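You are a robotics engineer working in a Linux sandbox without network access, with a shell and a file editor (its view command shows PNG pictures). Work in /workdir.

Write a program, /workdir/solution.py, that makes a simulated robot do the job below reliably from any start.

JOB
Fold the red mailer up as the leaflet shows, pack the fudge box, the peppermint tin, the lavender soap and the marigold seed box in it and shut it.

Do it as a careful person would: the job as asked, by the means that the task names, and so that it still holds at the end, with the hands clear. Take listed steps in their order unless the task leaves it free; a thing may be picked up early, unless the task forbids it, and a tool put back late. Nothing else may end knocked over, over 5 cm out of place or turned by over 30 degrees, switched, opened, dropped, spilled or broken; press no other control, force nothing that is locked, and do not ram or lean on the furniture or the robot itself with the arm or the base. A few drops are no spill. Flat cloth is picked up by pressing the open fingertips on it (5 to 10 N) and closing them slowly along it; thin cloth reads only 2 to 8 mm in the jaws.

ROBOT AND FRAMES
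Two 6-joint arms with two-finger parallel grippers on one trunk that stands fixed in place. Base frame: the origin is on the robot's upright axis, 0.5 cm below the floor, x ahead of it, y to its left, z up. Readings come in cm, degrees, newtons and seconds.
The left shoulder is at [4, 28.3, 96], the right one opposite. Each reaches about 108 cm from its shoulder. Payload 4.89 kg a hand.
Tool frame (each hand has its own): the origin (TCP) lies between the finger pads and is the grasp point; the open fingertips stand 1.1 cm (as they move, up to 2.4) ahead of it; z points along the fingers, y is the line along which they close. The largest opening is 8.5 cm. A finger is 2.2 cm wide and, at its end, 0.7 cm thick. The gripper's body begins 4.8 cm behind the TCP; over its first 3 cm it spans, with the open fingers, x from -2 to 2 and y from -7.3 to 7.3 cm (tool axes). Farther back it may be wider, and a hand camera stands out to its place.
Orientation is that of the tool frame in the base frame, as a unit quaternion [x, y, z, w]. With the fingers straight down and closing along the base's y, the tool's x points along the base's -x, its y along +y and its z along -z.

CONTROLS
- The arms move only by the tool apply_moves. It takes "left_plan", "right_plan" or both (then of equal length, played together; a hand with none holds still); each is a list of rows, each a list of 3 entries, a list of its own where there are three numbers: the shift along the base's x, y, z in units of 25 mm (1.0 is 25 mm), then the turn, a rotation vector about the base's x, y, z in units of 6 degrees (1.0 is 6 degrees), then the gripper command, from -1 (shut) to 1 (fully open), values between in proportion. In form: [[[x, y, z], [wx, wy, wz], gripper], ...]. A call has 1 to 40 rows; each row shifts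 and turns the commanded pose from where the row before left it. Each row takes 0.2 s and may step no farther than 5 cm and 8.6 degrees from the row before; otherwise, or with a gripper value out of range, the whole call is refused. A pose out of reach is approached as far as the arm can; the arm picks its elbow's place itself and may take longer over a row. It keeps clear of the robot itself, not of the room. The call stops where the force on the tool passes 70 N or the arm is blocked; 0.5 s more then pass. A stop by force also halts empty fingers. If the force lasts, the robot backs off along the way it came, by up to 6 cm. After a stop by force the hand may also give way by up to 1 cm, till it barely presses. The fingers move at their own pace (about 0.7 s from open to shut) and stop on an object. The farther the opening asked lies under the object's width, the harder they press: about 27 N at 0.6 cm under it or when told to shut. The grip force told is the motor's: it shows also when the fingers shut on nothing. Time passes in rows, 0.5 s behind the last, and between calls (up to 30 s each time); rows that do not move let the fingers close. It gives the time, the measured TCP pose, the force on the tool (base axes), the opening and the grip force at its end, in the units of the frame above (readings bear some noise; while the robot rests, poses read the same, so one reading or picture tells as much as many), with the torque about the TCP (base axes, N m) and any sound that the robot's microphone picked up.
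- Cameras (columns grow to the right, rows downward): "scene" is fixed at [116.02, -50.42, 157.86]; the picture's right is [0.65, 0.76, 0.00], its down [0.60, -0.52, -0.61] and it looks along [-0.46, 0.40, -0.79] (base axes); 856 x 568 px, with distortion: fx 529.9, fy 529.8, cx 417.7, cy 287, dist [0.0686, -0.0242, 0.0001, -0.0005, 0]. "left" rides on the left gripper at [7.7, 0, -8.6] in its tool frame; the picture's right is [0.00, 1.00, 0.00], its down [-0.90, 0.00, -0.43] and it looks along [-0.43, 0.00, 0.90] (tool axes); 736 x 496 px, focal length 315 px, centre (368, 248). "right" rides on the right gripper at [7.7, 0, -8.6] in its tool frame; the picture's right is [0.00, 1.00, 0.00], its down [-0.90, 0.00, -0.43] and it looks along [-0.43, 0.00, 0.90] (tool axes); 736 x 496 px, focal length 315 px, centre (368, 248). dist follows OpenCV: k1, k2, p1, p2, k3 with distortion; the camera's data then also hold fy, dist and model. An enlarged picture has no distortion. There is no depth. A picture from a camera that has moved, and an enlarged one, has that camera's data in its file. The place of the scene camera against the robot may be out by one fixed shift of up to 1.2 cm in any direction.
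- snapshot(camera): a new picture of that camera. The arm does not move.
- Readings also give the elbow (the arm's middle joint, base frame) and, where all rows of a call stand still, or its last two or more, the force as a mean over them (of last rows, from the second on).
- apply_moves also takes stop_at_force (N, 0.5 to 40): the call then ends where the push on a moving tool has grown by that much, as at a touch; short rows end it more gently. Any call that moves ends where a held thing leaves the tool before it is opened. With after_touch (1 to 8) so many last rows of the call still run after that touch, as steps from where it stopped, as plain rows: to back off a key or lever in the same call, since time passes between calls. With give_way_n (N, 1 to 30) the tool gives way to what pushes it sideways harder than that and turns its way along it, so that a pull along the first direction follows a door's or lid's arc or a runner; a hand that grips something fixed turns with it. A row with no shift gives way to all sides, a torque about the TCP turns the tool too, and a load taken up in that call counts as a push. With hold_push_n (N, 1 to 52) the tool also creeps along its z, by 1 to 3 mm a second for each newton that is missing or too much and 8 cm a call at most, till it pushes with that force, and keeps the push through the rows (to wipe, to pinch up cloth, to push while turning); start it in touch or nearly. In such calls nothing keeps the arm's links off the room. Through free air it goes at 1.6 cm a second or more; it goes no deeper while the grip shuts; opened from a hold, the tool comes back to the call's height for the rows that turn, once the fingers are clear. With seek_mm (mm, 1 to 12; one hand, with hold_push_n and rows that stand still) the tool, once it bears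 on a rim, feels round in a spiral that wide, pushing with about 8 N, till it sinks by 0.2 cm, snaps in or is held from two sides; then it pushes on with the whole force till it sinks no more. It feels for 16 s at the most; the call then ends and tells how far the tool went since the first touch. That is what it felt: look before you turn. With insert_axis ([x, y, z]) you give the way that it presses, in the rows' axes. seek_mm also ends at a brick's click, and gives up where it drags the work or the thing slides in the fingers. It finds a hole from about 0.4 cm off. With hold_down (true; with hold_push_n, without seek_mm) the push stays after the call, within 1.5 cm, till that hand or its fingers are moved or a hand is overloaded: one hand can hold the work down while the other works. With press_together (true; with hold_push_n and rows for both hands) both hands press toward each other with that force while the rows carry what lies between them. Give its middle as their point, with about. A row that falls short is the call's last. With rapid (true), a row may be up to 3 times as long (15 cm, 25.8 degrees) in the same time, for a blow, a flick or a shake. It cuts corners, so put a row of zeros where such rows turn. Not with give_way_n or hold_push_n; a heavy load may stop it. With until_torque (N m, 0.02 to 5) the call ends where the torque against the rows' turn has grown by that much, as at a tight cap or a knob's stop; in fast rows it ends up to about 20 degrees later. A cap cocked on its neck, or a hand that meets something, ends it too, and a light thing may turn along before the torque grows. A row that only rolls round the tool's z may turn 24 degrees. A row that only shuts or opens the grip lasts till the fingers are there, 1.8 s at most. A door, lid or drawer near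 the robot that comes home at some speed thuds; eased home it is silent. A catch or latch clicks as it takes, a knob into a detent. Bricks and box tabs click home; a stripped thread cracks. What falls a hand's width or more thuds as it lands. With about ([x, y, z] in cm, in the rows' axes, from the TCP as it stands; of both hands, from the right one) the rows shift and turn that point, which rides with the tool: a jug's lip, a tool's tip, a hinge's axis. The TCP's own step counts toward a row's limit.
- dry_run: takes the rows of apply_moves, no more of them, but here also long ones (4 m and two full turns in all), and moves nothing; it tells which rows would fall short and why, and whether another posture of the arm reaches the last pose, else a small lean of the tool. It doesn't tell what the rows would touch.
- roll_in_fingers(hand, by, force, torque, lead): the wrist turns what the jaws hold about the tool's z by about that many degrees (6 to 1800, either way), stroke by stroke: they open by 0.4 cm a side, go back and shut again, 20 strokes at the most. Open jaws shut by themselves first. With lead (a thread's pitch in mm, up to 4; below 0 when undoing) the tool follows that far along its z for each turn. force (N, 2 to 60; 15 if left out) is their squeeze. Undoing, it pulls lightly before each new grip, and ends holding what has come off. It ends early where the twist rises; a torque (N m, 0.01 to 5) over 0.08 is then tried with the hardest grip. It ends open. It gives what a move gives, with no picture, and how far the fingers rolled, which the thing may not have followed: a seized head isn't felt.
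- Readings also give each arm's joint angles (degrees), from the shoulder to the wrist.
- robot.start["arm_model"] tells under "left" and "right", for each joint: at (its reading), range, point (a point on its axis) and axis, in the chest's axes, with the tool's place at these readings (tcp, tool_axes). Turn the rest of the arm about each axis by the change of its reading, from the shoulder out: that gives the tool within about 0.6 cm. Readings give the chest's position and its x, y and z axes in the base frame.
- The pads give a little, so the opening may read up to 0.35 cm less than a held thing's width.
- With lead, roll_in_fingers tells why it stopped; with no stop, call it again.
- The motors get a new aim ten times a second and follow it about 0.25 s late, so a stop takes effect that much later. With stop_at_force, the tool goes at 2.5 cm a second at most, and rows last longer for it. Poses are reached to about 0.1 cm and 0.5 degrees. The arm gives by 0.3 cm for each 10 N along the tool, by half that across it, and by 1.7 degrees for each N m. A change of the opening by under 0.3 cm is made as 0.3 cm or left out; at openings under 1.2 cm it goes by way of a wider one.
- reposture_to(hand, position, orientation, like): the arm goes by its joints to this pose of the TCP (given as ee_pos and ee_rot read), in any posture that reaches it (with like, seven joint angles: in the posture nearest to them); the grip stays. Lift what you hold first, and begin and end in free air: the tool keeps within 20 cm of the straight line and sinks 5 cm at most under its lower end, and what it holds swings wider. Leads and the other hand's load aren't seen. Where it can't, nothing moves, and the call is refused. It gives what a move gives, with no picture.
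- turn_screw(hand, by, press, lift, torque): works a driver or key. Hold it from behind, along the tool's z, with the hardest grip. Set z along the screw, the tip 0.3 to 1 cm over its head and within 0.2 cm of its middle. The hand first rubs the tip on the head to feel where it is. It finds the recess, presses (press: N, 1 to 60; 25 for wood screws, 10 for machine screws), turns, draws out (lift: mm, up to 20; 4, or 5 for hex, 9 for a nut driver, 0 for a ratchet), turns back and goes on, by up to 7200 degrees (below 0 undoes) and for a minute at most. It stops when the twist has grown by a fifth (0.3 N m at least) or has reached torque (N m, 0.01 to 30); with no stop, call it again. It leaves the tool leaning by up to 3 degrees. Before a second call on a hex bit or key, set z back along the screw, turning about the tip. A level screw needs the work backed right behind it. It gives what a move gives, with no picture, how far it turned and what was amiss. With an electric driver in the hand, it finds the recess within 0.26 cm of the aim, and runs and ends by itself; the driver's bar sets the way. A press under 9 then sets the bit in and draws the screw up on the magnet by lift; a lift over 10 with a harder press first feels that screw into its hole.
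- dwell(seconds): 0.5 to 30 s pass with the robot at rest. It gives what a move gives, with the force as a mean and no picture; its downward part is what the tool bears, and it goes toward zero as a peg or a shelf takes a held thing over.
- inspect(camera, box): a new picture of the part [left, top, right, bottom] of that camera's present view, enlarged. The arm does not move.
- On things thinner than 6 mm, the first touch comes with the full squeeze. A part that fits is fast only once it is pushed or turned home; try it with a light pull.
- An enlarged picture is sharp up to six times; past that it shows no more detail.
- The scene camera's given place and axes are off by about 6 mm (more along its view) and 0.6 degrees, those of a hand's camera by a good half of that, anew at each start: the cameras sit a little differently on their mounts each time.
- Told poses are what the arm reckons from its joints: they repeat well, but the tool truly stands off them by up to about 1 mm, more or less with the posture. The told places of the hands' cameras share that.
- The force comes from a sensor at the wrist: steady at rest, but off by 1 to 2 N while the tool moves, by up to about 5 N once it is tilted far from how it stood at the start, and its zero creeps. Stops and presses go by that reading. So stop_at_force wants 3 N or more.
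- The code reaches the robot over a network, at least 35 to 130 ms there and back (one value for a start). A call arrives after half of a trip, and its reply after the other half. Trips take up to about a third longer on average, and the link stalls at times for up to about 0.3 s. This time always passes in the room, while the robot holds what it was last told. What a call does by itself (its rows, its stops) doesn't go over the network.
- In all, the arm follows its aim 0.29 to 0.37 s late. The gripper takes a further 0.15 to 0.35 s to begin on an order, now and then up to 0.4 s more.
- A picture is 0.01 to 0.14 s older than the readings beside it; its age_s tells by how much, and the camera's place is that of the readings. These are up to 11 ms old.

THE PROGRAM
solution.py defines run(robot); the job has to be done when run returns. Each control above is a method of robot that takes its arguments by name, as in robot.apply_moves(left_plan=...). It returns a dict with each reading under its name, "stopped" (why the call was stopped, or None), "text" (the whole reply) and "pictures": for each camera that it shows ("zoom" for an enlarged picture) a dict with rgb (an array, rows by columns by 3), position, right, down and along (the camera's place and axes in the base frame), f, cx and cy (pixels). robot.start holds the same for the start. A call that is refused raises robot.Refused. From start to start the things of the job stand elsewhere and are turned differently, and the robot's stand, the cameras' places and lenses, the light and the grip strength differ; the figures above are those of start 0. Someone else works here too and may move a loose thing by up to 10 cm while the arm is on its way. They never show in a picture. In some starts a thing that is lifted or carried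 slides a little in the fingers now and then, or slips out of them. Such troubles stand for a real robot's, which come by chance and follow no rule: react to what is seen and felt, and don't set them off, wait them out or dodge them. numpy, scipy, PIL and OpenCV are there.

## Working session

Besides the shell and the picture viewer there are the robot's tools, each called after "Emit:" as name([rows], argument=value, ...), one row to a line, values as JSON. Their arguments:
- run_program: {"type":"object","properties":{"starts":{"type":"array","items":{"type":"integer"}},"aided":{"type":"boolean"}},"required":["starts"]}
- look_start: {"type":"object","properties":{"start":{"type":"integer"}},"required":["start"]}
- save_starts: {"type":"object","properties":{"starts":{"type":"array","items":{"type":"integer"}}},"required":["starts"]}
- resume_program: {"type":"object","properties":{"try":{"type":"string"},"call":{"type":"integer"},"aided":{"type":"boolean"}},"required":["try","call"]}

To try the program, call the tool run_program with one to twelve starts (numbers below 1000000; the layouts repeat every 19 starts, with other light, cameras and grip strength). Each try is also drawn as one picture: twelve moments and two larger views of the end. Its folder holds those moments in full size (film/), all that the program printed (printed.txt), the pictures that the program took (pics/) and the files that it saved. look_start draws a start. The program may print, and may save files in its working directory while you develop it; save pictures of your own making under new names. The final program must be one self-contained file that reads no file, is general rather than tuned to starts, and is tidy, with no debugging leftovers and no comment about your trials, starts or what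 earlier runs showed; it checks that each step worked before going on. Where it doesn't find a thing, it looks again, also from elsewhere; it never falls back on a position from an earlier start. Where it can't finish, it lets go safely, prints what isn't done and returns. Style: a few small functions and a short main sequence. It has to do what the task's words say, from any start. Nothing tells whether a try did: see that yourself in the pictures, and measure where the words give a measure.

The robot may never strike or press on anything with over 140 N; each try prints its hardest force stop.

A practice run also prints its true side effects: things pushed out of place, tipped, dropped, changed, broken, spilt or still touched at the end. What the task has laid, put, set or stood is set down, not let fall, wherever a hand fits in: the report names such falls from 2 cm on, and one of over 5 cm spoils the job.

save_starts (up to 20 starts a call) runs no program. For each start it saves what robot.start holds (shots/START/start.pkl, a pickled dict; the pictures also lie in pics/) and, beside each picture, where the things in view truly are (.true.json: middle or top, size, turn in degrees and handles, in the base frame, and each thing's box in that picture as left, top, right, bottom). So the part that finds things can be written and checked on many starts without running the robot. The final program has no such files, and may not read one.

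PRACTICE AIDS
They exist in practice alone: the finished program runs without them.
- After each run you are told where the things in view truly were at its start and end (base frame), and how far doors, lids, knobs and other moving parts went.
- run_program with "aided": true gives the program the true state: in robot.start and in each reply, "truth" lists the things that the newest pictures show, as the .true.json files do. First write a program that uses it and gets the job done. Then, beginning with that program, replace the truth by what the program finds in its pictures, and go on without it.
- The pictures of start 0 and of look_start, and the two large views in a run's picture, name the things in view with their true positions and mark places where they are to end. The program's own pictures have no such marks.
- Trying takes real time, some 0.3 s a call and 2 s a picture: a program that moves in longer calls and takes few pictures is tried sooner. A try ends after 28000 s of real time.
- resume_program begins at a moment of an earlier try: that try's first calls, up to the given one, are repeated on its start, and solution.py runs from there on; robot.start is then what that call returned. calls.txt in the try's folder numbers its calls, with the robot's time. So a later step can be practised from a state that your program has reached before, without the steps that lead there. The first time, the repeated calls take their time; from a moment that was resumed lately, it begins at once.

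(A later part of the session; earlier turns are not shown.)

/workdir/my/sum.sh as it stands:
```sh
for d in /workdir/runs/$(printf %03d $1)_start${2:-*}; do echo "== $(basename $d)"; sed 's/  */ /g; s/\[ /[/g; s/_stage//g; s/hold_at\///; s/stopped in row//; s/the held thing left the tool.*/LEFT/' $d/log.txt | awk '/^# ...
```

Emit:
run_program(starts=[5,7,12,14,34,30,28,19,20,22], aided=true)

```text
start 5: the program ran to its end; ended at 1297 s after 678 calls; force stops 0; side effects: none; picture: runs/056_start5/film.png
truly, at the start (base frame, cm): red mailer middle [73.9, -4.4, 74.7], turned 18.0 degrees; fudge box middle [42.8, 13.9, 75.6], turned -149.0 degrees; red mailer inside top [73.8, -4.0, 74.8], turned 18.0 degrees; peppermint tin middle [44.3, 0.2, 75.5], turned 156.0 degrees; lavender soap middle [102.8, -14.0, 75.5], turned 33.0 degrees; marigold seed box middle [101.2, -5.8, 75.5], turned -26.0 degrees; mailer leaflet middle [68.5, 36.1, 87.8], turned -1.0 degrees; red mailer tuck flap middle [65.9, 20.1, 74.7], turned to -0.0 degrees (shut 90.0, open 0.0); red mailer lid middle [68.5, 12.2, 74.7], turned to -0.0 degrees (shut 90.0, open 0.0); red mailer right lid wing middle [78.4, 15.5, 74.7], turned to 0.0 degrees (shut 90.0, open 0.0); red mailer left front ear middle [65.7, -16.2, 74.7], turned to -0.0 degrees (shut 90.0, open 0.0); red mailer left lid wing middle [58.4, 9.0, 74.7], turned to 0.0 degrees (shut 90.0, open 0.0); red mailer back wall middle [71.1, 4.0, 74.7], turned to -0.0 degrees (shut 90.0, open 0.0); red mailer right back ear middle [82.1, 7.5, 74.7], turned to 0.0 degrees (shut 90.0, open 0.0); red mailer front wall middle [76.6, -12.7, 74.7], turned to 0.0 degrees (shut 90.0, open 0.0); red mailer left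 outer wall middle [62.0, -8.3, 74.7], turned to -0.0 degrees (shut 90.0, open 0.0)
truly, at the end (base frame, cm): mailer leaflet middle [68.5, 36.1, 87.8], turned -1.0 degrees; black piano key middle [65.8, 62.3, 75.9], turned -90.0 degrees
truly, parts that move: red mailer tuck flap turns from 90 (shut) to 0 (open) degrees: -0 at the start, -0 to 118.1 on the way, 88.1 at the end; red mailer lid turns from 90 (shut) to 0 (open) degrees: -0 at the start, -16.5 to 91.5 on the way, 91.5 at the end; red mailer right lid wing turns from 90 (shut) to 0 (open) degrees: 0 at the start, 0 to 150.9 on the way, 89 at the end; red mailer left front ear turns from 90 (shut) to 0 (open) degrees: -0 at the start, -55.2 to 161.5 on the way, 89.5 at the end; red mailer left lid wing turns from 90 (shut) to 0 (open) degrees: 0 at the start, 0 to 151.2 on the way, 88.2 at the end; red mailer back wall turns from 90 (shut) to 0 (open) degrees: -0 at the start, -0 to 159.5 on the way, 90.4 at the end; red mailer right back ear turns from 90 (shut) to 0 (open) degrees: 0 at the start, -69.1 to 148.3 on the way, 89.5 at the end; red mailer front wall turns from 90 (shut) to 0 (open) degrees: 0 at the start, 0 to 154.1 on the way, 89.9 at the end

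start 7: the program ran to its end; ended at 1281 s after 701 calls; force stops 0; side effects: none; picture: runs/056_start7/film.png
truly, at the start (base frame, cm): red mailer middle [63.4, -5.1, 75.0], turned -36.0 degrees; fudge box middle [33.6, -14.4, 75.8], turned -28.0 degrees; red mailer inside top [63.6, -4.8, 75.2], turned -36.0 degrees; peppermint tin middle [39.4, -3.9, 75.7], turned 94.0 degrees; lavender soap middle [104.2, -13.9, 75.9], turned 93.0 degrees; marigold seed box middle [96.8, 5.4, 75.8], turned 174.0 degrees; red mailer left lid wing middle [65.1, 15.2, 75.0], turned to 0.0 degrees (shut 90.0, open 0.0); red mailer left back ear middle [59.2, 8.6, 75.0], turned to 0.0 degrees (shut 90.0, open 0.0); red mailer left wall top middle [50.5, 4.2, 75.0], turned to 0.0 degrees (shut 90.0, open 0.0); red mailer left inner wall middle [47.7, 6.3, 75.0], turned to 0.0 degrees (shut 90.0, open 0.0); red mailer left outer wall middle [53.3, 2.2, 75.0], turned to -0.0 degrees (shut 90.0, open 0.0); mailer leaflet middle [75.9, 33.2, 88.2], turned 0.0 degrees; red mailer lid middle [73.6, 9.0, 75.0], turned to -0.0 degrees (shut 90.0, open 0.0); red mailer back wall middle [68.6, 2.0, 75.0], turned to -0.0 degrees (shut 90.0, open 0.0); red mailer tuck flap middle [78.5, 15.7, 75.0], turned to -0.0 degrees (shut 90.0, open 0.0); red mailer front wall middle [58.3, -12.2, 75.0], turned to 0.0 degrees (shut 90.0, open 0.0)
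truly, at the end (base frame, cm): red mailer middle [54.1, -3.8, 75.0], turned -62.0 degrees; mailer leaflet middle [75.9, 33.2, 88.2], turned 0.0 degrees
truly, parts that move: red mailer left lid wing turns from 90 (shut) to 0 (open) degrees: 0 at the start, 0 to 149.5 on the way, 88 at the end; red mailer left back ear turns from 90 (shut) to 0 (open) degrees: 0 at the start, -58.4 to 144.9 on the way, 89.5 at the end; red mailer left wall top turns from 90 (shut) to 0 (open) degrees: 0 at the start, 0 to 98.1 on the way, 92.5 at the end; red mailer left inner wall turns from 90 (shut) to 0 (open) degrees: 0 at the start, 0 to 109.2 on the way, 88 at the end; red mailer left outer wall turns from 90 (shut) to 0 (open) degrees: -0 at the start, -0 to 90.4 on the way, 89.6 at the end; red mailer lid turns from 90 (shut) to 0 (open) degrees: -0 at the start, -10.7 to 91.5 on the way, 91.5 at the end; red mailer back wall turns from 90 (shut) to 0 (open) degrees: -0 at the start, -0 to 156.2 on the way, 90.7 at the end; red mailer tuck flap turns from 90 (shut) to 0 (open) degrees: -0 at the start, -0 to 114.3 on the way, 88.1 at the end

start 12: the program ran to its end; ended at 1354 s after 705 calls; force stops 0; side effects: none; picture: runs/056_start12/film.png
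truly, at the start (base frame, cm): red mailer middle [64.1, -28.5, 74.2], turned 15.0 degrees; fudge box middle [44.6, -4.8, 75.0], turned -112.0 degrees; red mailer inside top [64.0, -28.1, 74.4], turned 15.0 degrees; peppermint tin middle [32.0, -23.0, 75.0], turned -24.0 degrees; lavender soap middle [94.2, -35.1, 75.1], turned 33.0 degrees; marigold seed box middle [103.3, -9.3, 74.9], turned -49.0 degrees; red mailer left front ear middle [55.3, -39.8, 74.2], turned to -0.0 degrees (shut 90.0, open 0.0); mailer leaflet middle [67.0, 15.1, 87.3], turned -5.0 degrees; red mailer front wall middle [66.4, -37.0, 74.2], turned to 0.0 degrees (shut 90.0, open 0.0); red mailer left outer wall middle [52.1, -31.7, 74.2], turned to -0.0 degrees (shut 90.0, open 0.0); red mailer left wall top middle [48.7, -32.6, 74.2], turned to 0.0 degrees (shut 90.0, open 0.0); red mailer left inner wall middle [45.4, -33.5, 74.2], turned to 0.0 degrees (shut 90.0, open 0.0); red mailer tuck flap middle [57.5, -3.7, 74.2], turned to -0.0 degrees (shut 90.0, open 0.0); red mailer left back ear middle [50.8, -23.1, 74.2], turned to 0.0 degrees (shut 90.0, open 0.0); red mailer lid middle [59.6, -11.7, 74.2], turned to -0.0 degrees (shut 90.0, open 0.0); red mailer right front ear middle [77.5, -33.9, 74.2], turned to -0.0 degrees (shut 90.0, open 0.0)
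truly, at the end (base frame, cm): note d piano key middle [61.7, 47.0, 74.9], turned -96.0 degrees; black piano key middle [63.6, 41.4, 75.4], turned -96.0 degrees; note a piano key middle [62.3, 52.4, 74.9], turned -96.0 degrees; black piano key middle [65.3, 57.5, 75.4], turned -96.0 degrees
truly, parts that move: red mailer left front ear turns from 90 (shut) to 0 (open) degrees: -0 at the start, -57.8 to 156.4 on the way, 89.5 at the end; red mailer front wall turns from 90 (shut) to 0 (open) degrees: 0 at the start, 0 to 154.8 on the way, 89.3 at the end; red mailer left outer wall turns from 90 (shut) to 0 (open) degrees: -0 at the start, -0 to 90.4 on the way, 89.6 at the end; red mailer left wall top turns from 90 (shut) to 0 (open) degrees: 0 at the start, 0 to 98.1 on the way, 94.2 at the end; red mailer left inner wall turns from 90 (shut) to 0 (open) degrees: 0 at the start, 0 to 109.2 on the way, 85.5 at the end; red mailer tuck flap turns from 90 (shut) to 0 (open) degrees: -0 at the start, -0 to 114.3 on the way, 88.2 at the end; red mailer left back ear turns from 90 (shut) to 0 (open) degrees: 0 at the start, -51.9 to 144.5 on the way, 89.5 at the end; red mailer lid turns from 90 (shut) to 0 (open) degrees: -0 at the start, -2.4 to 91.4 on the way, 91.4 at the end

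start 14: the program ran to its end; ended at 1260 s after 683 calls; force stops 0; side effects: none; picture: runs/056_start14/film.png
truly, at the start (base frame, cm): red mailer middle [58.1, -49.9, 75.0], turned -31.0 degrees; fudge box middle [46.5, -18.3, 75.9], turned 9.0 degrees; red mailer inside top [58.3, -49.6, 75.1], turned -31.0 degrees; peppermint tin middle [57.1, -20.5, 75.7], turned 172.0 degrees; lavender soap middle [93.9, -58.4, 75.9], turned -160.0 degrees; marigold seed box middle [77.4, -76.0, 75.7], turned -101.0 degrees; red mailer front wall middle [53.7, -57.5, 75.0], turned to 0.0 degrees (shut 90.0, open 0.0); red mailer left front ear middle [43.8, -51.5, 75.0], turned to -0.0 degrees (shut 90.0, open 0.0); red mailer left outer wall middle [47.4, -43.6, 75.0], turned to -0.0 degrees (shut 90.0, open 0.0); red mailer left lid wing middle [58.0, -29.5, 75.0], turned to 0.0 degrees (shut 90.0, open 0.0); red mailer right front ear middle [63.6, -63.2, 75.0], turned to -0.0 degrees (shut 90.0, open 0.0); red mailer left wall top middle [44.4, -41.8, 75.0], turned to 0.0 degrees (shut 90.0, open 0.0); red mailer left inner wall middle [41.4, -40.0, 75.0], turned to 0.0 degrees (shut 90.0, open 0.0); red mailer right outer wall middle [68.9, -56.3, 75.0], turned to -0.0 degrees (shut 90.0, open 0.0); red mailer back wall middle [62.6, -42.3, 75.0], turned to -0.0 degrees (shut 90.0, open 0.0); red mailer left back ear middle [52.7, -36.6, 75.0], turned to 0.0 degrees (shut 90.0, open 0.0)
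truly, at the end (base frame, cm): red mailer right wall top middle [55.6, -17.9, 81.3], turned to 91.7 degrees (shut 90.0, open 0.0); red mailer right outer wall middle [55.6, -18.2, 78.2], turned to 89.6 degrees (shut 90.0, open 0.0); red mailer right lid wing middle [55.7, -17.1, 78.7], turned to 89.0 degrees (shut 90.0, open 0.0); red mailer right inner wall middle [55.6, -17.5, 78.2], turned to 87.6 degrees (shut 90.0, open 0.0)
truly, parts that move: red mailer front wall turns from 90 (shut) to 0 (open) degrees: 0 at the start, 0 to 155.6 on the way, 89.3 at the end; red mailer left front ear turns from 90 (shut) to 0 (open) degrees: -0 at the start, -60.6 to 162.2 on the way, 89.5 at the end; red mailer left outer wall turns from 90 (shut) to 0 (open) degrees: -0 at the start, -0 to 90.4 on the way, 89.6 at the end; red mailer left lid wing turns from 90 (shut) to 0 (open) degrees: 0 at the start, 0 to 151.7 on the way, 88.7 at the end; red mailer right front ear turns from 90 (shut) to 0 (open) degrees: -0 at the start, -60.6 to 158.1 on the way, 89.5 at the end; red mailer left wall top turns from 90 (shut) to 0 (open) degrees: 0 at the start, -0.4 to 98.1 on the way, 94.1 at the end; red mailer left inner wall turns from 90 (shut) to 0 (open) degrees: 0 at the start, -0.7 to 109.1 on the way, 85.6 at the end; red mailer right outer wall turns from 90 (shut) to 0 (open) degrees: -0 at the start, -0.9 to 90.4 on the way, 89.6 at the end

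start 34: the program ran to its end; ended at 1197 s after 649 calls; force stops 0; side effects: none; picture: runs/056_start34/film.png
truly, at the start (base frame, cm): red mailer middle [67.7, -5.6, 73.7], turned -9.0 degrees; fudge box middle [41.2, -14.4, 74.5], turned 69.0 degrees; red mailer inside top [67.8, -5.2, 73.8], turned -9.0 degrees; peppermint tin middle [40.9, 14.2, 74.4], turned 110.0 degrees; lavender soap middle [102.8, 0.6, 74.5], turned -70.0 degrees; marigold seed box middle [95.5, 11.9, 74.4], turned 49.0 degrees; mailer leaflet middle [68.4, 38.2, 86.8], turned 4.0 degrees; red mailer front wall middle [66.4, -14.2, 73.7], turned to 0.0 degrees (shut 90.0, open 0.0); red mailer left front ear middle [55.0, -12.4, 73.7], turned to -0.0 degrees (shut 90.0, open 0.0); red mailer left lid wing middle [59.9, 13.3, 73.7], turned to 0.0 degrees (shut 90.0, open 0.0); red mailer right front ear middle [77.7, -15.9, 73.7], turned to -0.0 degrees (shut 90.0, open 0.0); red mailer left outer wall middle [55.3, -3.7, 73.7], turned to -0.0 degrees (shut 90.0, open 0.0); red mailer tuck flap middle [71.6, 19.8, 73.7], turned to -0.0 degrees (shut 90.0, open 0.0); red mailer left wall top middle [51.9, -3.2, 73.7], turned to 0.0 degrees (shut 90.0, open 0.0); red mailer lid middle [70.3, 11.7, 73.7], turned to -0.0 degrees (shut 90.0, open 0.0); red mailer left back ear middle [57.6, 4.7, 73.7], turned to 0.0 degrees (shut 90.0, open 0.0)
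truly, at the end (base frame, cm): red mailer middle [57.3, -3.1, 73.7], turned -48.0 degrees; mailer leaflet middle [68.4, 38.2, 86.8], turned 4.0 degrees
truly, parts that move: red mailer front wall turns from 90 (shut) to 0 (open) degrees: 0 at the start, 0 to 155.1 on the way, 89.3 at the end; red mailer left front ear turns from 90 (shut) to 0 (open) degrees: -0 at the start, -58.7 to 157.9 on the way, 89.5 at the end; red mailer left lid wing turns from 90 (shut) to 0 (open) degrees: 0 at the start, 0 to 150.9 on the way, 88 at the end; red mailer right front ear turns from 90 (shut) to 0 (open) degrees: -0 at the start, -58.7 to 161.3 on the way, 89.5 at the end; red mailer left outer wall turns from 90 (shut) to 0 (open) degrees: -0 at the start, -0 to 90.4 on the way, 89.6 at the end; red mailer tuck flap turns from 90 (shut) to 0 (open) degrees: -0 at the start, -0 to 111.7 on the way, 88.1 at the end; red mailer left wall top turns from 90 (shut) to 0 (open) degrees: 0 at the start, 0 to 98.1 on the way, 94 at the end; red mailer lid turns from 90 (shut) to 0 (open) degrees: -0 at the start, -10.4 to 91.5 on the way, 91.5 at the end

start 30: the program ran to its end; ended at 1268 s after 684 calls; force stops 0; side effects: none; picture: runs/056_start30/film.png
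truly, at the start (base frame, cm): red mailer middle [71.0, -7.5, 74.3], turned -12.0 degrees; fudge box middle [30.1, -8.2, 75.1], turned 38.0 degrees; red mailer inside top [71.1, -7.1, 74.4], turned -12.0 degrees; peppermint tin middle [43.5, -15.7, 75.0], turned 93.0 degrees; lavender soap middle [105.2, -6.6, 75.2], turned 12.0 degrees; marigold seed box middle [92.7, 10.8, 75.1], turned 132.0 degrees; mailer leaflet middle [67.2, 34.8, 87.4], turned 1.0 degrees; red mailer left lid wing middle [64.4, 11.8, 74.3], turned to 0.0 degrees (shut 90.0, open 0.0); red mailer tuck flap middle [76.4, 17.6, 74.3], turned to -0.0 degrees (shut 90.0, open 0.0); red mailer lid middle [74.6, 9.5, 74.3], turned to -0.0 degrees (shut 90.0, open 0.0); red mailer left back ear middle [61.6, 3.3, 74.3], turned to 0.0 degrees (shut 90.0, open 0.0); red mailer front wall middle [69.1, -16.1, 74.3], turned to 0.0 degrees (shut 90.0, open 0.0); red mailer left front ear middle [57.9, -13.6, 74.3], turned to -0.0 degrees (shut 90.0, open 0.0); red mailer right front ear middle [80.4, -18.4, 74.3], turned to -0.0 degrees (shut 90.0, open 0.0); red mailer back wall middle [72.8, 1.1, 74.3], turned to -0.0 degrees (shut 90.0, open 0.0); red mailer left wall top middle [55.3, -4.2, 74.3], turned to 0.0 degrees (shut 90.0, open 0.0)
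truly, at the end (base frame, cm): red mailer middle [56.3, -5.4, 74.3], turned -46.0 degrees; mailer leaflet middle [67.2, 34.8, 87.4], turned 1.0 degrees
truly, parts that move: red mailer left lid wing turns from 90 (shut) to 0 (open) degrees: 0 at the start, 0 to 149.7 on the way, 88.4 at the end; red mailer tuck flap turns from 90 (shut) to 0 (open) degrees: -0 at the start, -0 to 112 on the way, 88.4 at the end; red mailer lid turns from 90 (shut) to 0 (open) degrees: -0 at the start, -3.7 to 91.2 on the way, 91.2 at the end; red mailer left back ear turns from 90 (shut) to 0 (open) degrees: 0 at the start, -54.3 to 149 on the way, 89.5 at the end; red mailer front wall turns from 90 (shut) to 0 (open) degrees: 0 at the start, 0 to 155.3 on the way, 89.2 at the end; red mailer left front ear turns from 90 (shut) to 0 (open) degrees: -0 at the start, -59.4 to 158.3 on the way, 89.5 at the end; red mailer right front ear turns from 90 (shut) to 0 (open) degrees: -0 at the start, -59.4 to 161.2 on the way, 89.5 at the end; red mailer back wall turns from 90 (shut) to 0 (open) degrees: -0 at the start, -0 to 154.8 on the way, 91.1 at the end

start 28: the program ran to its end; ended at 1581 s after 872 calls; force stops 0; side effects: gift mints on the floor; gift fudge broken; sf lid1 was pushed out of place; gift mints was dropped, not set down; picture: runs/056_start28/film.png
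truly, at the start (base frame, cm): red mailer middle [70.5, -40.2, 74.7], turned -123.0 degrees; fudge box middle [79.7, 3.7, 75.6], turned 54.0 degrees; red mailer inside top [70.8, -40.4, 74.8], turned -123.0 degrees; peppermint tin middle [75.8, -5.4, 75.5], turned -6.0 degrees; lavender soap middle [73.3, -66.4, 75.5], turned -54.0 degrees; marigold seed box middle [71.6, -81.5, 75.4], turned -171.0 degrees; red mailer right front ear middle [56.9, -45.1, 74.7], turned to -0.0 degrees (shut 90.0, open 0.0); red mailer right inner wall middle [59.8, -56.4, 74.7], turned to 0.0 degrees (shut 90.0, open 0.0); red mailer right wall top middle [61.7, -53.6, 74.7], turned to 0.0 degrees (shut 90.0, open 0.0); red mailer right outer wall middle [63.6, -50.7, 74.7], turned to -0.0 degrees (shut 90.0, open 0.0); red mailer front wall middle [63.1, -35.4, 74.7], turned to 0.0 degrees (shut 90.0, open 0.0); red mailer left front ear middle [69.5, -25.9, 74.7], turned to -0.0 degrees (shut 90.0, open 0.0); red mailer right back ear middle [71.4, -54.6, 74.7], turned to 0.0 degrees (shut 90.0, open 0.0)
truly, at the end (base frame, cm): red mailer middle [70.5, -23.1, 74.7], turned -111.0 degrees; peppermint tin middle [70.7, 16.9, 1.5], turned -104.0 degrees; lavender soap middle [68.9, -26.0, 75.8], turned -26.0 degrees; red mailer right wall top middle [67.2, -31.5, 81.0], turned to 91.3 degrees (shut 90.0, open 0.0); red mailer right lid wing middle [67.1, -30.6, 80.5], turned to 88.6 degrees (shut 90.0, open 0.0); red mailer right outer wall middle [67.1, -31.8, 77.8], turned to 89.6 degrees (shut 90.0, open 0.0); red mailer tuck flap middle [65.7, -21.2, 81.6], turned to 103.0 degrees (shut 90.0, open 0.0); red mailer lid middle [70.8, -23.2, 82.7], turned to 70.5 degrees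 (shut 90.0, open 0.0); red mailer front wall middle [65.2, -21.0, 77.8], turned to 89.4 degrees (shut 90.0, open 0.0)
truly, parts that move: red mailer right front ear turns from 90 (shut) to 0 (open) degrees: -0 at the start, -52.3 to 159.5 on the way, 89.5 at the end; red mailer right inner wall turns from 90 (shut) to 0 (open) degrees: 0 at the start, 0 to 109.7 on the way, 88 at the end; red mailer right wall top turns from 90 (shut) to 0 (open) degrees: 0 at the start, -0.4 to 94.9 on the way, 91.3 at the end; red mailer right outer wall turns from 90 (shut) to 0 (open) degrees: -0 at the start, -0.5 to 90.4 on the way, 89.6 at the end; red mailer front wall turns from 90 (shut) to 0 (open) degrees: 0 at the start, 0 to 153.2 on the way, 89.4 at the end; red mailer left front ear turns from 90 (shut) to 0 (open) degrees: -0 at the start, -52.3 to 159.2 on the way, 89.5 at the end; red mailer right back ear turns from 90 (shut) to 0 (open) degrees: 0 at the start, -49.2 to 142.2 on the way, 89.5 at the end; red mailer back wall turns from 90 (shut) to 0 (open) degrees: -0 at the start, -0 to 153.3 on the way, 91 at the end
Stopped because a fold did not stay. Not done: shutting the lid.

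start 19: the program ran to its end; ended at 1262 s after 681 calls; force stops 0; side effects: none; picture: runs/056_start19/film.png
truly, at the start (base frame, cm): red mailer middle [69.3, -11.0, 74.7], turned -24.0 degrees; fudge box middle [27.6, -10.3, 75.5], turned 25.0 degrees; red mailer inside top [69.5, -10.7, 74.8], turned -24.0 degrees; peppermint tin middle [47.9, 10.3, 75.4], turned 142.0 degrees; lavender soap middle [107.8, -23.0, 75.6], turned -62.0 degrees; marigold seed box middle [97.4, -13.9, 75.5], turned -35.0 degrees; mailer leaflet middle [69.9, 28.2, 87.8], turned -7.0 degrees; red mailer front wall middle [65.7, -19.0, 74.7], turned to 0.0 degrees (shut 90.0, open 0.0); red mailer left lid wing middle [67.0, 9.2, 74.7], turned to 0.0 degrees (shut 90.0, open 0.0); red mailer left front ear middle [55.3, -14.1, 74.7], turned to -0.0 degrees (shut 90.0, open 0.0); red mailer right front ear middle [76.2, -23.7, 74.7], turned to -0.0 degrees (shut 90.0, open 0.0); red mailer tuck flap middle [80.0, 12.4, 74.7], turned to -0.0 degrees (shut 90.0, open 0.0); red mailer left back ear middle [62.5, 1.6, 74.7], turned to 0.0 degrees (shut 90.0, open 0.0); red mailer lid middle [76.6, 4.9, 74.7], turned to -0.0 degrees (shut 90.0, open 0.0); red mailer left outer wall middle [57.9, -5.8, 74.7], turned to -0.0 degrees (shut 90.0, open 0.0); red mailer left wall top middle [54.8, -4.4, 74.7], turned to 0.0 degrees (shut 90.0, open 0.0)
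truly, at the end (base frame, cm): mailer leaflet middle [69.9, 28.2, 87.8], turned -7.0 degrees; black piano key middle [64.2, 54.8, 75.9], turned -96.0 degrees
truly, parts that move: red mailer front wall turns from 90 (shut) to 0 (open) degrees: 0 at the start, 0 to 155.4 on the way, 89.4 at the end; red mailer left lid wing turns from 90 (shut) to 0 (open) degrees: 0 at the start, 0 to 152.3 on the way, 88.7 at the end; red mailer left front ear turns from 90 (shut) to 0 (open) degrees: -0 at the start, -59.9 to 159.1 on the way, 89.5 at the end; red mailer right front ear turns from 90 (shut) to 0 (open) degrees: -0 at the start, -59.9 to 158.3 on the way, 89.5 at the end; red mailer tuck flap turns from 90 (shut) to 0 (open) degrees: -0 at the start, -0 to 114.2 on the way, 88.1 at the end; red mailer left back ear turns from 90 (shut) to 0 (open) degrees: 0 at the start, -60.8 to 146.7 on the way, 89.5 at the end; red mailer lid turns from 90 (shut) to 0 (open) degrees: -0 at the start, -7.4 to 91.5 on the way, 91.5 at the end; red mailer left outer wall turns from 90 (shut) to 0 (open) degrees: -0 at the start, -0 to 90.4 on the way, 89.6 at the end

start 20: the program ran to its end; ended at 1257 s after 691 calls; force stops 0; side effects: none; picture: runs/056_start20/film.png
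truly, at the start (base frame, cm): red mailer middle [72.5, -5.5, 73.9], turned -10.0 degrees; fudge box middle [33.3, 6.1, 74.8], turned 86.0 degrees; red mailer inside top [72.6, -5.1, 74.0], turned -10.0 degrees; peppermint tin middle [44.1, -11.5, 74.7], turned 99.0 degrees; lavender soap middle [96.2, 6.9, 74.8], turned 144.0 degrees; marigold seed box middle [103.5, -3.6, 74.7], turned 76.0 degrees; mailer leaflet middle [74.1, 36.5, 87.0], turned -6.0 degrees; red mailer left front ear middle [59.6, -12.0, 73.9], turned to -0.0 degrees (shut 90.0, open 0.0); red mailer front wall middle [70.9, -14.1, 73.9], turned to 0.0 degrees (shut 90.0, open 0.0); red mailer right front ear middle [82.3, -16.1, 73.9], turned to -0.0 degrees (shut 90.0, open 0.0); red mailer left lid wing middle [65.2, 13.6, 73.9], turned to 0.0 degrees (shut 90.0, open 0.0); red mailer left outer wall middle [60.2, -3.3, 73.9], turned to -0.0 degrees (shut 90.0, open 0.0); red mailer left wall top middle [56.7, -2.7, 73.9], turned to 0.0 degrees (shut 90.0, open 0.0); red mailer tuck flap middle [77.0, 19.8, 73.9], turned to -0.0 degrees (shut 90.0, open 0.0); red mailer left inner wall middle [53.4, -2.1, 73.9], turned to 0.0 degrees (shut 90.0, open 0.0); red mailer lid middle [75.6, 11.7, 73.9], turned to -0.0 degrees (shut 90.0, open 0.0)
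truly, at the end (base frame, cm): mailer leaflet middle [74.1, 36.5, 87.0], turned -6.0 degrees
truly, parts that move: red mailer left front ear turns from 90 (shut) to 0 (open) degrees: -0 at the start, -62 to 158.6 on the way, 89.5 at the end; red mailer front wall turns from 90 (shut) to 0 (open) degrees: 0 at the start, 0 to 156.1 on the way, 89.6 at the end; red mailer right front ear turns from 90 (shut) to 0 (open) degrees: -0 at the start, -62 to 160.8 on the way, 89.5 at the end; red mailer left lid wing turns from 90 (shut) to 0 (open) degrees: 0 at the start, 0 to 151.4 on the way, 88.6 at the end; red mailer left outer wall turns from 90 (shut) to 0 (open) degrees: -0 at the start, -0 to 90.4 on the way, 89.6 at the end; red mailer left wall top turns from 90 (shut) to 0 (open) degrees: 0 at the start, 0 to 98.1 on the way, 94.2 at the end; red mailer tuck flap turns from 90 (shut) to 0 (open) degrees: -0 at the start, -0 to 114.9 on the way, 88.1 at the end; red mailer left inner wall turns from 90 (shut) to 0 (open) degrees: 0 at the start, 0 to 109.8 on the way, 85.6 at the end

start 22: the program ran to its end; ended at 1180 s after 627 calls; force stops 0; side effects: none; picture: runs/056_start22/film.png
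truly, at the start (base frame, cm): red mailer middle [69.7, -4.1, 73.7], turned -1.0 degrees; fudge box middle [33.9, -8.0, 74.6], turned -54.0 degrees; red mailer inside top [69.7, -3.7, 73.9], turned -1.0 degrees; peppermint tin middle [49.2, 14.8, 74.5], turned -118.0 degrees; lavender soap middle [89.2, -14.9, 74.6], turned -79.0 degrees; marigold seed box middle [101.6, 2.8, 74.4], turned -19.0 degrees; red mailer left front ear middle [58.0, -12.5, 73.7], turned to -0.0 degrees (shut 90.0, open 0.0); red mailer front wall middle [69.5, -12.8, 73.7], turned to 0.0 degrees (shut 90.0, open 0.0); red mailer left lid wing middle [59.5, 13.6, 73.7], turned to 0.0 degrees (shut 90.0, open 0.0); red mailer left back ear middle [58.3, 4.8, 73.7], turned to 0.0 degrees (shut 90.0, open 0.0); red mailer left outer wall middle [57.2, -3.8, 73.7], turned to -0.0 degrees (shut 90.0, open 0.0); red mailer left wall top middle [53.7, -3.8, 73.7], turned to 0.0 degrees (shut 90.0, open 0.0); red mailer left inner wall middle [50.3, -3.7, 73.7], turned to 0.0 degrees (shut 90.0, open 0.0); red mailer lid middle [70.0, 13.4, 73.7], turned to -0.0 degrees (shut 90.0, open 0.0); red mailer tuck flap middle [70.1, 21.6, 73.7], turned to -0.0 degrees (shut 90.0, open 0.0); red mailer right front ear middle [81.0, -13.0, 73.7], turned to -0.0 degrees (shut 90.0, open 0.0)
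truly, at the end (base frame, cm): mailer leaflet middle [79.2, 35.0, 86.9], turned -4.0 degrees
truly, parts that move: red mailer left front ear turns from 90 (shut) to 0 (open) degrees: -0 at the start, -57.9 to 161 on the way, 89.5 at the end; red mailer front wall turns from 90 (shut) to 0 (open) degrees: 0 at the start, 0 to 154.8 on the way, 89.2 at the end; red mailer left lid wing turns from 90 (shut) to 0 (open) degrees: 0 at the start, 0 to 153.9 on the way, 88.1 at the end; red mailer left back ear turns from 90 (shut) to 0 (open) degrees: 0 at the start, -60.9 to 144.7 on the way, 89.5 at the end; red mailer left outer wall turns from 90 (shut) to 0 (open) degrees: -0 at the start, -0 to 90.4 on the way, 89.6 at the end; red mailer left wall top turns from 90 (shut) to 0 (open) degrees: 0 at the start, 0 to 98.3 on the way, 94.4 at the end; red mailer left inner wall turns from 90 (shut) to 0 (open) degrees: 0 at the start, 0 to 109.3 on the way, 85.9 at the end; red mailer lid turns from 90 (shut) to 0 (open) degrees: -0 at the start, -12.4 to 91.2 on the way, 91.2 at the end
```

```bash
cd /workdir; sh my/sum.sh 56 | grep -vE 'LEFT|MOVED [0-9]* shut' | cut -c1-170
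```

```text
== 056_start12
#2  TROUBLE 148 an arm was held up: out of reach ['back', 'hold_at', 'move']
#2 the back wall call 155 t=292
#16 END 705 t=1354 bw=91 fw=89 lbe=90 lfe=90 liw=86 llw=89 low=90 lwt=94 l=91 rbe=90 rfe=90 riw=89 rlw=89 row=90 rwt=90 tf=88
== 056_start14
#7  TROUBLE 368 the side's inner half caught on something ['roll', 'roll_side']
#7 locking the right side call 376 t=679
#16 END 683 t=1259 bw=91 fw=89 lbe=90 lfe=90 liw=86 llw=89 low=90 lwt=94 l=91 rbe=90 rfe=90 riw=88 rlw=89 row=90 rwt=92 tf=88
== 056_start19
#16 END 681 t=1262 bw=91 fw=89 lbe=90 lfe=90 liw=86 llw=89 low=90 lwt=94 l=92 rbe=90 rfe=90 riw=99 rlw=89 row=90 rwt=80 tf=88
== 056_start20
#15  TROUBLE 580 an arm was held up: out of reach ['pack', 'move_aside', 'pick_up', 'go', 'move']
#15 packing the marigold seed box call 584 t=1081
#16 END 691 t=1257 bw=91 fw=90 lbe=90 lfe=90 liw=86 llw=89 low=90 lwt=94 l=92 rbe=90 rfe=90 riw=88 rlw=89 row=90 rwt=92 tf=88
== 056_start22
#16 END 627 t=1180 bw=91 fw=89 lbe=90 lfe=90 liw=86 llw=88 low=90 lwt=94 l=91 rbe=90 rfe=90 riw=93 rlw=89 row=90 rwt=87 tf=88
== 056_start28
#1  36 front/push_blank/clear_zone/move_aside/pick_up/squeeze heard: crack
#1  MOVED 79 front/push_blank/push_along/follow/see peppermint tin [-2.2 6.9 0. ]
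#1  MOVED 83 front/push_blank/push_along/follow/see peppermint tin [-0.1 14.2 -70.8]
#1  83 front/push_blank/push_along/follow heard: thud
#1  MOVED 84 front/push_blank/push_along/locate/look/see peppermint tin [-0.9 0.1 -0.5]
#1  MOVED 85 front/push_blank/push_along/locate/look/see peppermint tin [-1.6 0.9 -2.5]
#1  MOVED 86 front/push_blank/push_along/locate/look/see peppermint tin [-0.3 0.2 -0.2]
#16  TROUBLE 754 a flap of the lid caught on a wall ['shut', 'lid', 'close_lid']
#16  MOVED 755 let_go/see fudge box [-0.2 0.4 0. ]
#16  MOVED 755 let_go/see lavender soap [-0.2 0.5 0. ]
#16  MOVED 755 let_go/see marigold seed box [-0.2 0.4 0. ]
#16  MOVED 756 let_go/see fudge box [-0.3 0.8 0. ]
#16 shutting the lid call 765 t=1396
#16 shutting the lid call 809 t=1471
#16 shutting the lid call 842 t=1526
#16 PRINT Stopped because a fold did not stay. 
#16 END 872 t=1581 bw=91 fw=89 lbe=90 lfe=90 liw=86 llw=89 low=90 lwt=93 l=70 rbe=90 rfe=90 riw=88 rlw=89 row=90 rwt=91 tf=103
== 056_start30
#16 END 684 t=1267 bw=91 fw=89 lbe=90 lfe=90 liw=87 llw=88 low=90 lwt=93 l=91 rbe=90 rfe=90 riw=98 rlw=89 row=90 rwt=82 tf=88
== 056_start34
#16 END 649 t=1197 bw=91 fw=89 lbe=90 lfe=90 liw=86 llw=88 low=90 lwt=94 l=92 rbe=90 rfe=90 riw=88 rlw=89 row=90 rwt=91 tf=88
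== 056_start5
#8  TROUBLE 357 the jaws read 1.2 cm on 3 layers of card ['roll', 'roll_side', 'expect']
#8 locking the left side call 365 t=711
#16 END 678 t=1296 bw=90 fw=90 lbe=90 lfe=90 liw=86 llw=88 low=90 lwt=94 l=92 rbe=90 rfe=90 riw=89 rlw=89 row=90 rwt=90 tf=88
== 056_start7
#14  491 pack/travel heard: thud
#15  604 pack/travel heard: thud
#16 END 701 t=1281 bw=91 fw=90 lbe=90 lfe=90 liw=88 llw=88 low=90 lwt=92 l=92 rbe=90 rfe=90 riw=98 rlw=89 row=90 rwt=81 tf=88
```

```bash
cd /workdir && wc -l src/* && cat src/a_geom.py src/b_rig.py
```

```text
  225 src/a_geom.py
   62 src/b_rig.py
   83 src/c_model.py
  186 src/d_vision.py
  106 src/e_things.py
  209 src/f_room.py
  294 src/g_poses.py
  192 src/h_goods.py
  237 src/i_place.py
  137 src/j_fold.py
   62 src/k_main.py
 1793 total
"""Fold the red mailer, pack the four goods in it and shut it.

Lengths are in cm and angles in degrees.  The mailer's frame has its origin on
the table under the middle of its floor, x to its right and y towards its lid.
A side is +1 for right and -1 for left, of the robot as well as of the mailer.
"""
import re
from contextlib import suppress
from functools import partial
from itertools import product
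from typing import NamedTuple

import cv2
import numpy as np
from scipy import ndimage
from scipy.optimize import least_squares
from scipy.spatial import cKDTree
from scipy.spatial.transform import Rotation

X, Y, Z = np.eye(3)
SIDES = (1, -1)
NAME = {1: "right", -1: "left"}
OPEN = 8.5


class Trouble(Exception):
    """A step did not work."""


# ---------------------------------------------------------------- geometry

def vec(x, y, z=0.0):
    return np.array([x, y, z], float)


def norm(v):
    return np.linalg.norm(v, axis=-1)


def cos(angle):
    return np.cos(np.radians(angle))


def sin(angle):
    return np.sin(np.radians(angle))


def heading(angle):
    return vec(cos(angle), sin(angle))


def bearing(v):
    return np.degrees(np.arctan2(v[1], v[0]))


def wrap(angle):
    return (angle + 180) % 360 - 180


def rot(axis, angle=1.0):
    return cv2.Rodrigues(np.radians(angle * axis))[0]


def grid(*axes):
    return np.stack(np.meshgrid(*axes, indexing="ij"), -1).reshape(-1, len(axes)).astype(float)


def shortfall(margin):
    """Cost of the margins that are below zero."""
    return np.minimum(margin, 0) ** 2


class Pose(NamedTuple):
    """Place, orientation and opening of a gripper."""
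    p: np.ndarray
    R: np.ndarray
    w: float

    def shifted(self, by):
        return self._replace(p=self.p + by)

    def raised(self, by):
        return self.shifted(by * Z)

    def backed(self, by):
        return self.shifted(-by * self.R[:, 2])

    def opened(self, w):
        return self._replace(w=w)

    def swung(self, pivot, axis, angle):
        turn = rot(axis, angle)
        return Pose(pivot + turn @ (self.p - pivot), turn @ self.R, self.w)


def stacked(poses):
    """Many poses as one Pose of arrays."""
    return Pose(*(np.array(field, float) for field in zip(*poses)))


class Frame:
    """A frame that lies on the table."""

    def __init__(self, origin, yaw):
        self.origin, self.yaw = np.array(origin, float), yaw

    @property
    def axes(self):
        return rot(Z, self.yaw)

    def outward(self, points):
        return points @ self.axes.T + self.origin

    def inward(self, points):
        return (points - self.origin) @ self.axes

    def world(self, pose):
        return Pose(self.outward(pose.p), self.axes @ pose.R, pose.w)

    def local(self, pose):
        return Pose(self.inward(pose.p), self.axes.T @ pose.R, pose.w)


def tool(camera, lean=vec(0, 0)):
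    """Fingers down with the camera on the given side, then the wrist leaned over by `lean`."""
    return rot(np.cross(Z, lean)) @ np.column_stack([camera, np.cross(-Z, camera), -Z])


def tip_ahead(w):
    """How far the fingertips stand ahead of the TCP at an opening."""
    return np.sqrt(5.75 ** 2 - (w / 2 - 0.57) ** 2) - 3.3


def tip(point, R, w=0.0, edge=vec(0, 0), finger=vec(0, 0), back=0.0):
    """The pose that puts the fingertips at a point.

    `finger` picks the finger and `edge` the edge of its pad that lie in these
    directions; `back` moves the spot from the pad towards the finger's back.
    """
    spot = vec(1.1 * np.sign(edge @ R[:, 0]), (w / 2 + back) * np.sign(finger @ R[:, 1]), tip_ahead(w))
    return Pose(point - R @ spot, R, w)


def subdivide(start, path, step, turn):
    """The path from `start` on, in steps no longer than `step` and `turn`."""
    steps = []
    for end in path:
        shift, twist = end.p - start.p, Rotation.from_matrix(end.R @ start.R.T).as_rotvec(degrees=True)
        count = max(1, int(np.ceil(max(norm(shift) / step, norm(twist) / turn))))
        steps += [Pose(start.p + shift * k / count, rot(twist, k / count) @ start.R, end.w)
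                  for k in range(1, count + 1)]
        start = end
    return steps


# ---------------------------------------------------------------- the arms

def arm_base(side):
    return vec(6, -42 * side, 96)


def solve_arm(side, pose):
    """Elbow, forearm's end and both wrist points, and the room left to the arm's limits in cm."""
    def dot(a, b):
        return (a * b).sum(-1)

    mirror = vec(1, side, 1)
    x, z = pose.R[..., 0] * mirror, pose.R[..., 2] * mirror
    wrist = (pose.p - arm_base(side)) * mirror - 24.2 * z
    pan = np.arctan2(wrist[..., 1], wrist[..., 0]) - np.arcsin(np.minimum(1, 13.4 / norm(wrist[..., :2])))
    out = np.stack([np.cos(pan), np.sin(pan), 0 * pan], -1)
    across = np.cross(Z, out)
    link = np.cross(z, across)
    link /= norm(link)[..., None] + 1e-9
    knuckle = wrist - 10 * link
    span = np.hypot(dot(knuckle, out), knuckle[..., 2])
    bend = np.arccos(np.clip((span ** 2 - 42.5 ** 2 - 39.2 ** 2) / (2 * 42.5 * 39.2), -1, 1))
    lift = (np.arctan2(dot(knuckle, out), knuckle[..., 2])
            - np.arctan2(39.2 * np.sin(bend), 42.5 + 39.2 * np.cos(bend)))
    pitch = np.degrees(lift + bend + np.arctan2(link[..., 2], dot(link, out)))
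    swing = np.degrees(np.arcsin(np.clip(dot(z, across), -1, 1)))
    roll = np.degrees(np.arctan2(dot(np.cross(x, link), z), -dot(link, x)))
    elbow = 42.5 * (np.sin(lift)[..., None] * out + np.cos(lift)[..., None] * Z)
    spare = np.min([81.7 - span, span - 15, (268 - pitch) / 3, (pitch + 60) / 3,
                    (80 - abs(swing)) / 3, (172 - abs(roll)) / 3], 0)
    points = (elbow, knuckle - 12.7 * across, knuckle, wrist)
    return [p * mirror + arm_base(side) for p in points], spare


def trunk_gap(points):
    """How far these points are from the plate that carries the arms, and from the mast on it."""
    return np.minimum(norm(np.maximum(points[..., ::2] - [17, 80], 0)), norm(points[..., :2] - [-7, 0]) - 3)


def arm_balls(side, pose):
    """Centres and radii of balls that cover arm and hand, and the room left to the arm's limits."""
    (elbow, end, knuckle, wrist), spare = solve_arm(side, pose)
    balls = [(elbow + (end - elbow) * part, 5) for part in np.linspace(0, 1, 6)]
    balls += [((end + knuckle) / 2, 4.5), (knuckle, 6), (wrist, 6)]
    w, ahead = pose.w, tip_ahead(pose.w)
    hand = [(0, 0, -17, 4.2), (0, 0, -13, 4.2), (0, 0, -9.5, 4), (8.3, 0, -9.8, 2.2), (5, 0, -10, 1.7),
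            (-4.5, 0, -9, 1.9)]
    for k in SIDES:
        hand += [(0, k * (w / 2 + 0.35), ahead - 0.9, 0.9), (0, k * (w / 2 + 1), ahead - 3.2, 1.4),
                 (0, k * (w / 3 + 2.4), -3.5, 1.9), (0, k * (w / 8 + 4.3), -6.2, 2.1)]
    for *place, radius in hand:
        balls.append((pose.p + sum(pose.R[..., k] * np.asarray(place[k])[..., None] for k in range(3)), radius))
    centres, radii = np.stack([centre for centre, _ in balls], -2), np.array([radius for _, radius in balls])
    return centres, radii, np.minimum(spare, 2 * (trunk_gap(centres) - radii).min(-1))


def hides(side, pose, eye, rays):
    """Which of the rays from an eye run into an arm."""
    centres, radii, _ = arm_balls(side, pose)
    centres = np.vstack([np.linspace(arm_base(side), centres[0], 6) + 7 * side * Y, centres]) - eye
    tangents = np.sqrt(np.maximum(norm(centres) ** 2 - (1.3 * np.r_[[9] * 6, radii]) ** 2, 0))
    return (rays / norm(rays)[..., None] @ centres.T > tangents)[..., norm(centres) > 2.5].any(-1)


def arm_gap(poses):
    """The distance between the two arms."""
    (right, radii, _), (left, _, _) = (arm_balls(side, poses[side]) for side in SIDES)
    return (norm(right[..., None, :] - left[..., None, :, :]) - radii - radii[:, None]).min((-2, -1))


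class Rig:
    """Moves both arms and keeps the poses they were last told."""

    def __init__(self, robot):
        self.robot, self.reading, self.clicks, self.load = robot, robot.start, 0, None
        self.aim = {side: self.measured(side) for side in SIDES}

    def read(self, side, what):
        return np.array(self.reading[f"{NAME[side]}_{what}"], float)

    def measured(self, side):
        return Pose(self.read(side, "ee_pos"), Rotation.from_quat(self.read(side, "ee_rot")).as_matrix(),
                    min(OPEN, float(self.read(side, "gripper_width"))))

    def take(self, reply):
        self.reading = reply
        self.clicks += sum(line.count("click") for line in reply["text"].splitlines() if line.startswith("heard"))
        if reply["stopped"]:
            self.stay()

    def stay(self):
        """After a stop, both arms go on from where they are."""
        self.aim = {side: self.measured(side).opened(self.aim[side].w) for side in SIDES}

    def wait(self, seconds):
        self.take(self.robot.dwell(seconds=seconds))

    def arrived(self, side):
        """Whether a hand is where it was told, but for the give of its arm."""
        return norm(self.measured(side).p - self.aim[side].p) < 2.5 + norm(self.read(side, "ft_force")) / 30

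    def row(self, side, pose):
        last, self.aim[side] = self.aim[side], pose
        twist = Rotation.from_matrix(pose.R @ last.R.T).as_rotvec(degrees=True)
        return [((pose.p - last.p) / 2.5).tolist(), (twist / 6).tolist(), float(np.clip(2 * pose.w / OPEN - 1, -1, 1))]

    def move(self, paths, step=3.5, turn=8, **options):
        """Move the hands along their paths together; tells whether a touch or a lost load ended the move."""
        todo = {side: subdivide(self.aim[side], paths.get(side, [self.aim[side]]), step, turn) for side in SIDES}
        moving = list(paths)
        while count := max(map(len, todo.values())):
            todo = {side: poses + poses[-1:] * (count - len(poses)) for side, poses in todo.items()}
            plans = {f"{NAME[side]}_plan": [self.row(side, pose) for pose in todo[side][:40]] for side in moving}
            self.take(self.robot.apply_moves(**plans, **options))
            stop = self.reading["stopped"]
            if not stop and all(map(self.arrived, moving)):
                todo = {side: poses[40:] for side, poses in todo.items()}
                continue
            self.stay()
            slipped = stop and "left the tool" in stop
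            if slipped and not self.load:
                # A card that slides out between the pads ends a call too; both hands then go on as planned.
                done, moving = min(int(re.search(r"row (\d+)", stop)[1]), count - 1), SIDES
                todo = {side: subdivide(self.aim[side], [poses[done]], min(step, 0.7), turn) + poses[done + 1:]
                        for side, poses in todo.items()}
            elif slipped or stop and "stop_at_force" in options:
                return True
            else:
                raise Trouble(f"an arm was held up: {stop or 'out of reach'}")
        return False
```

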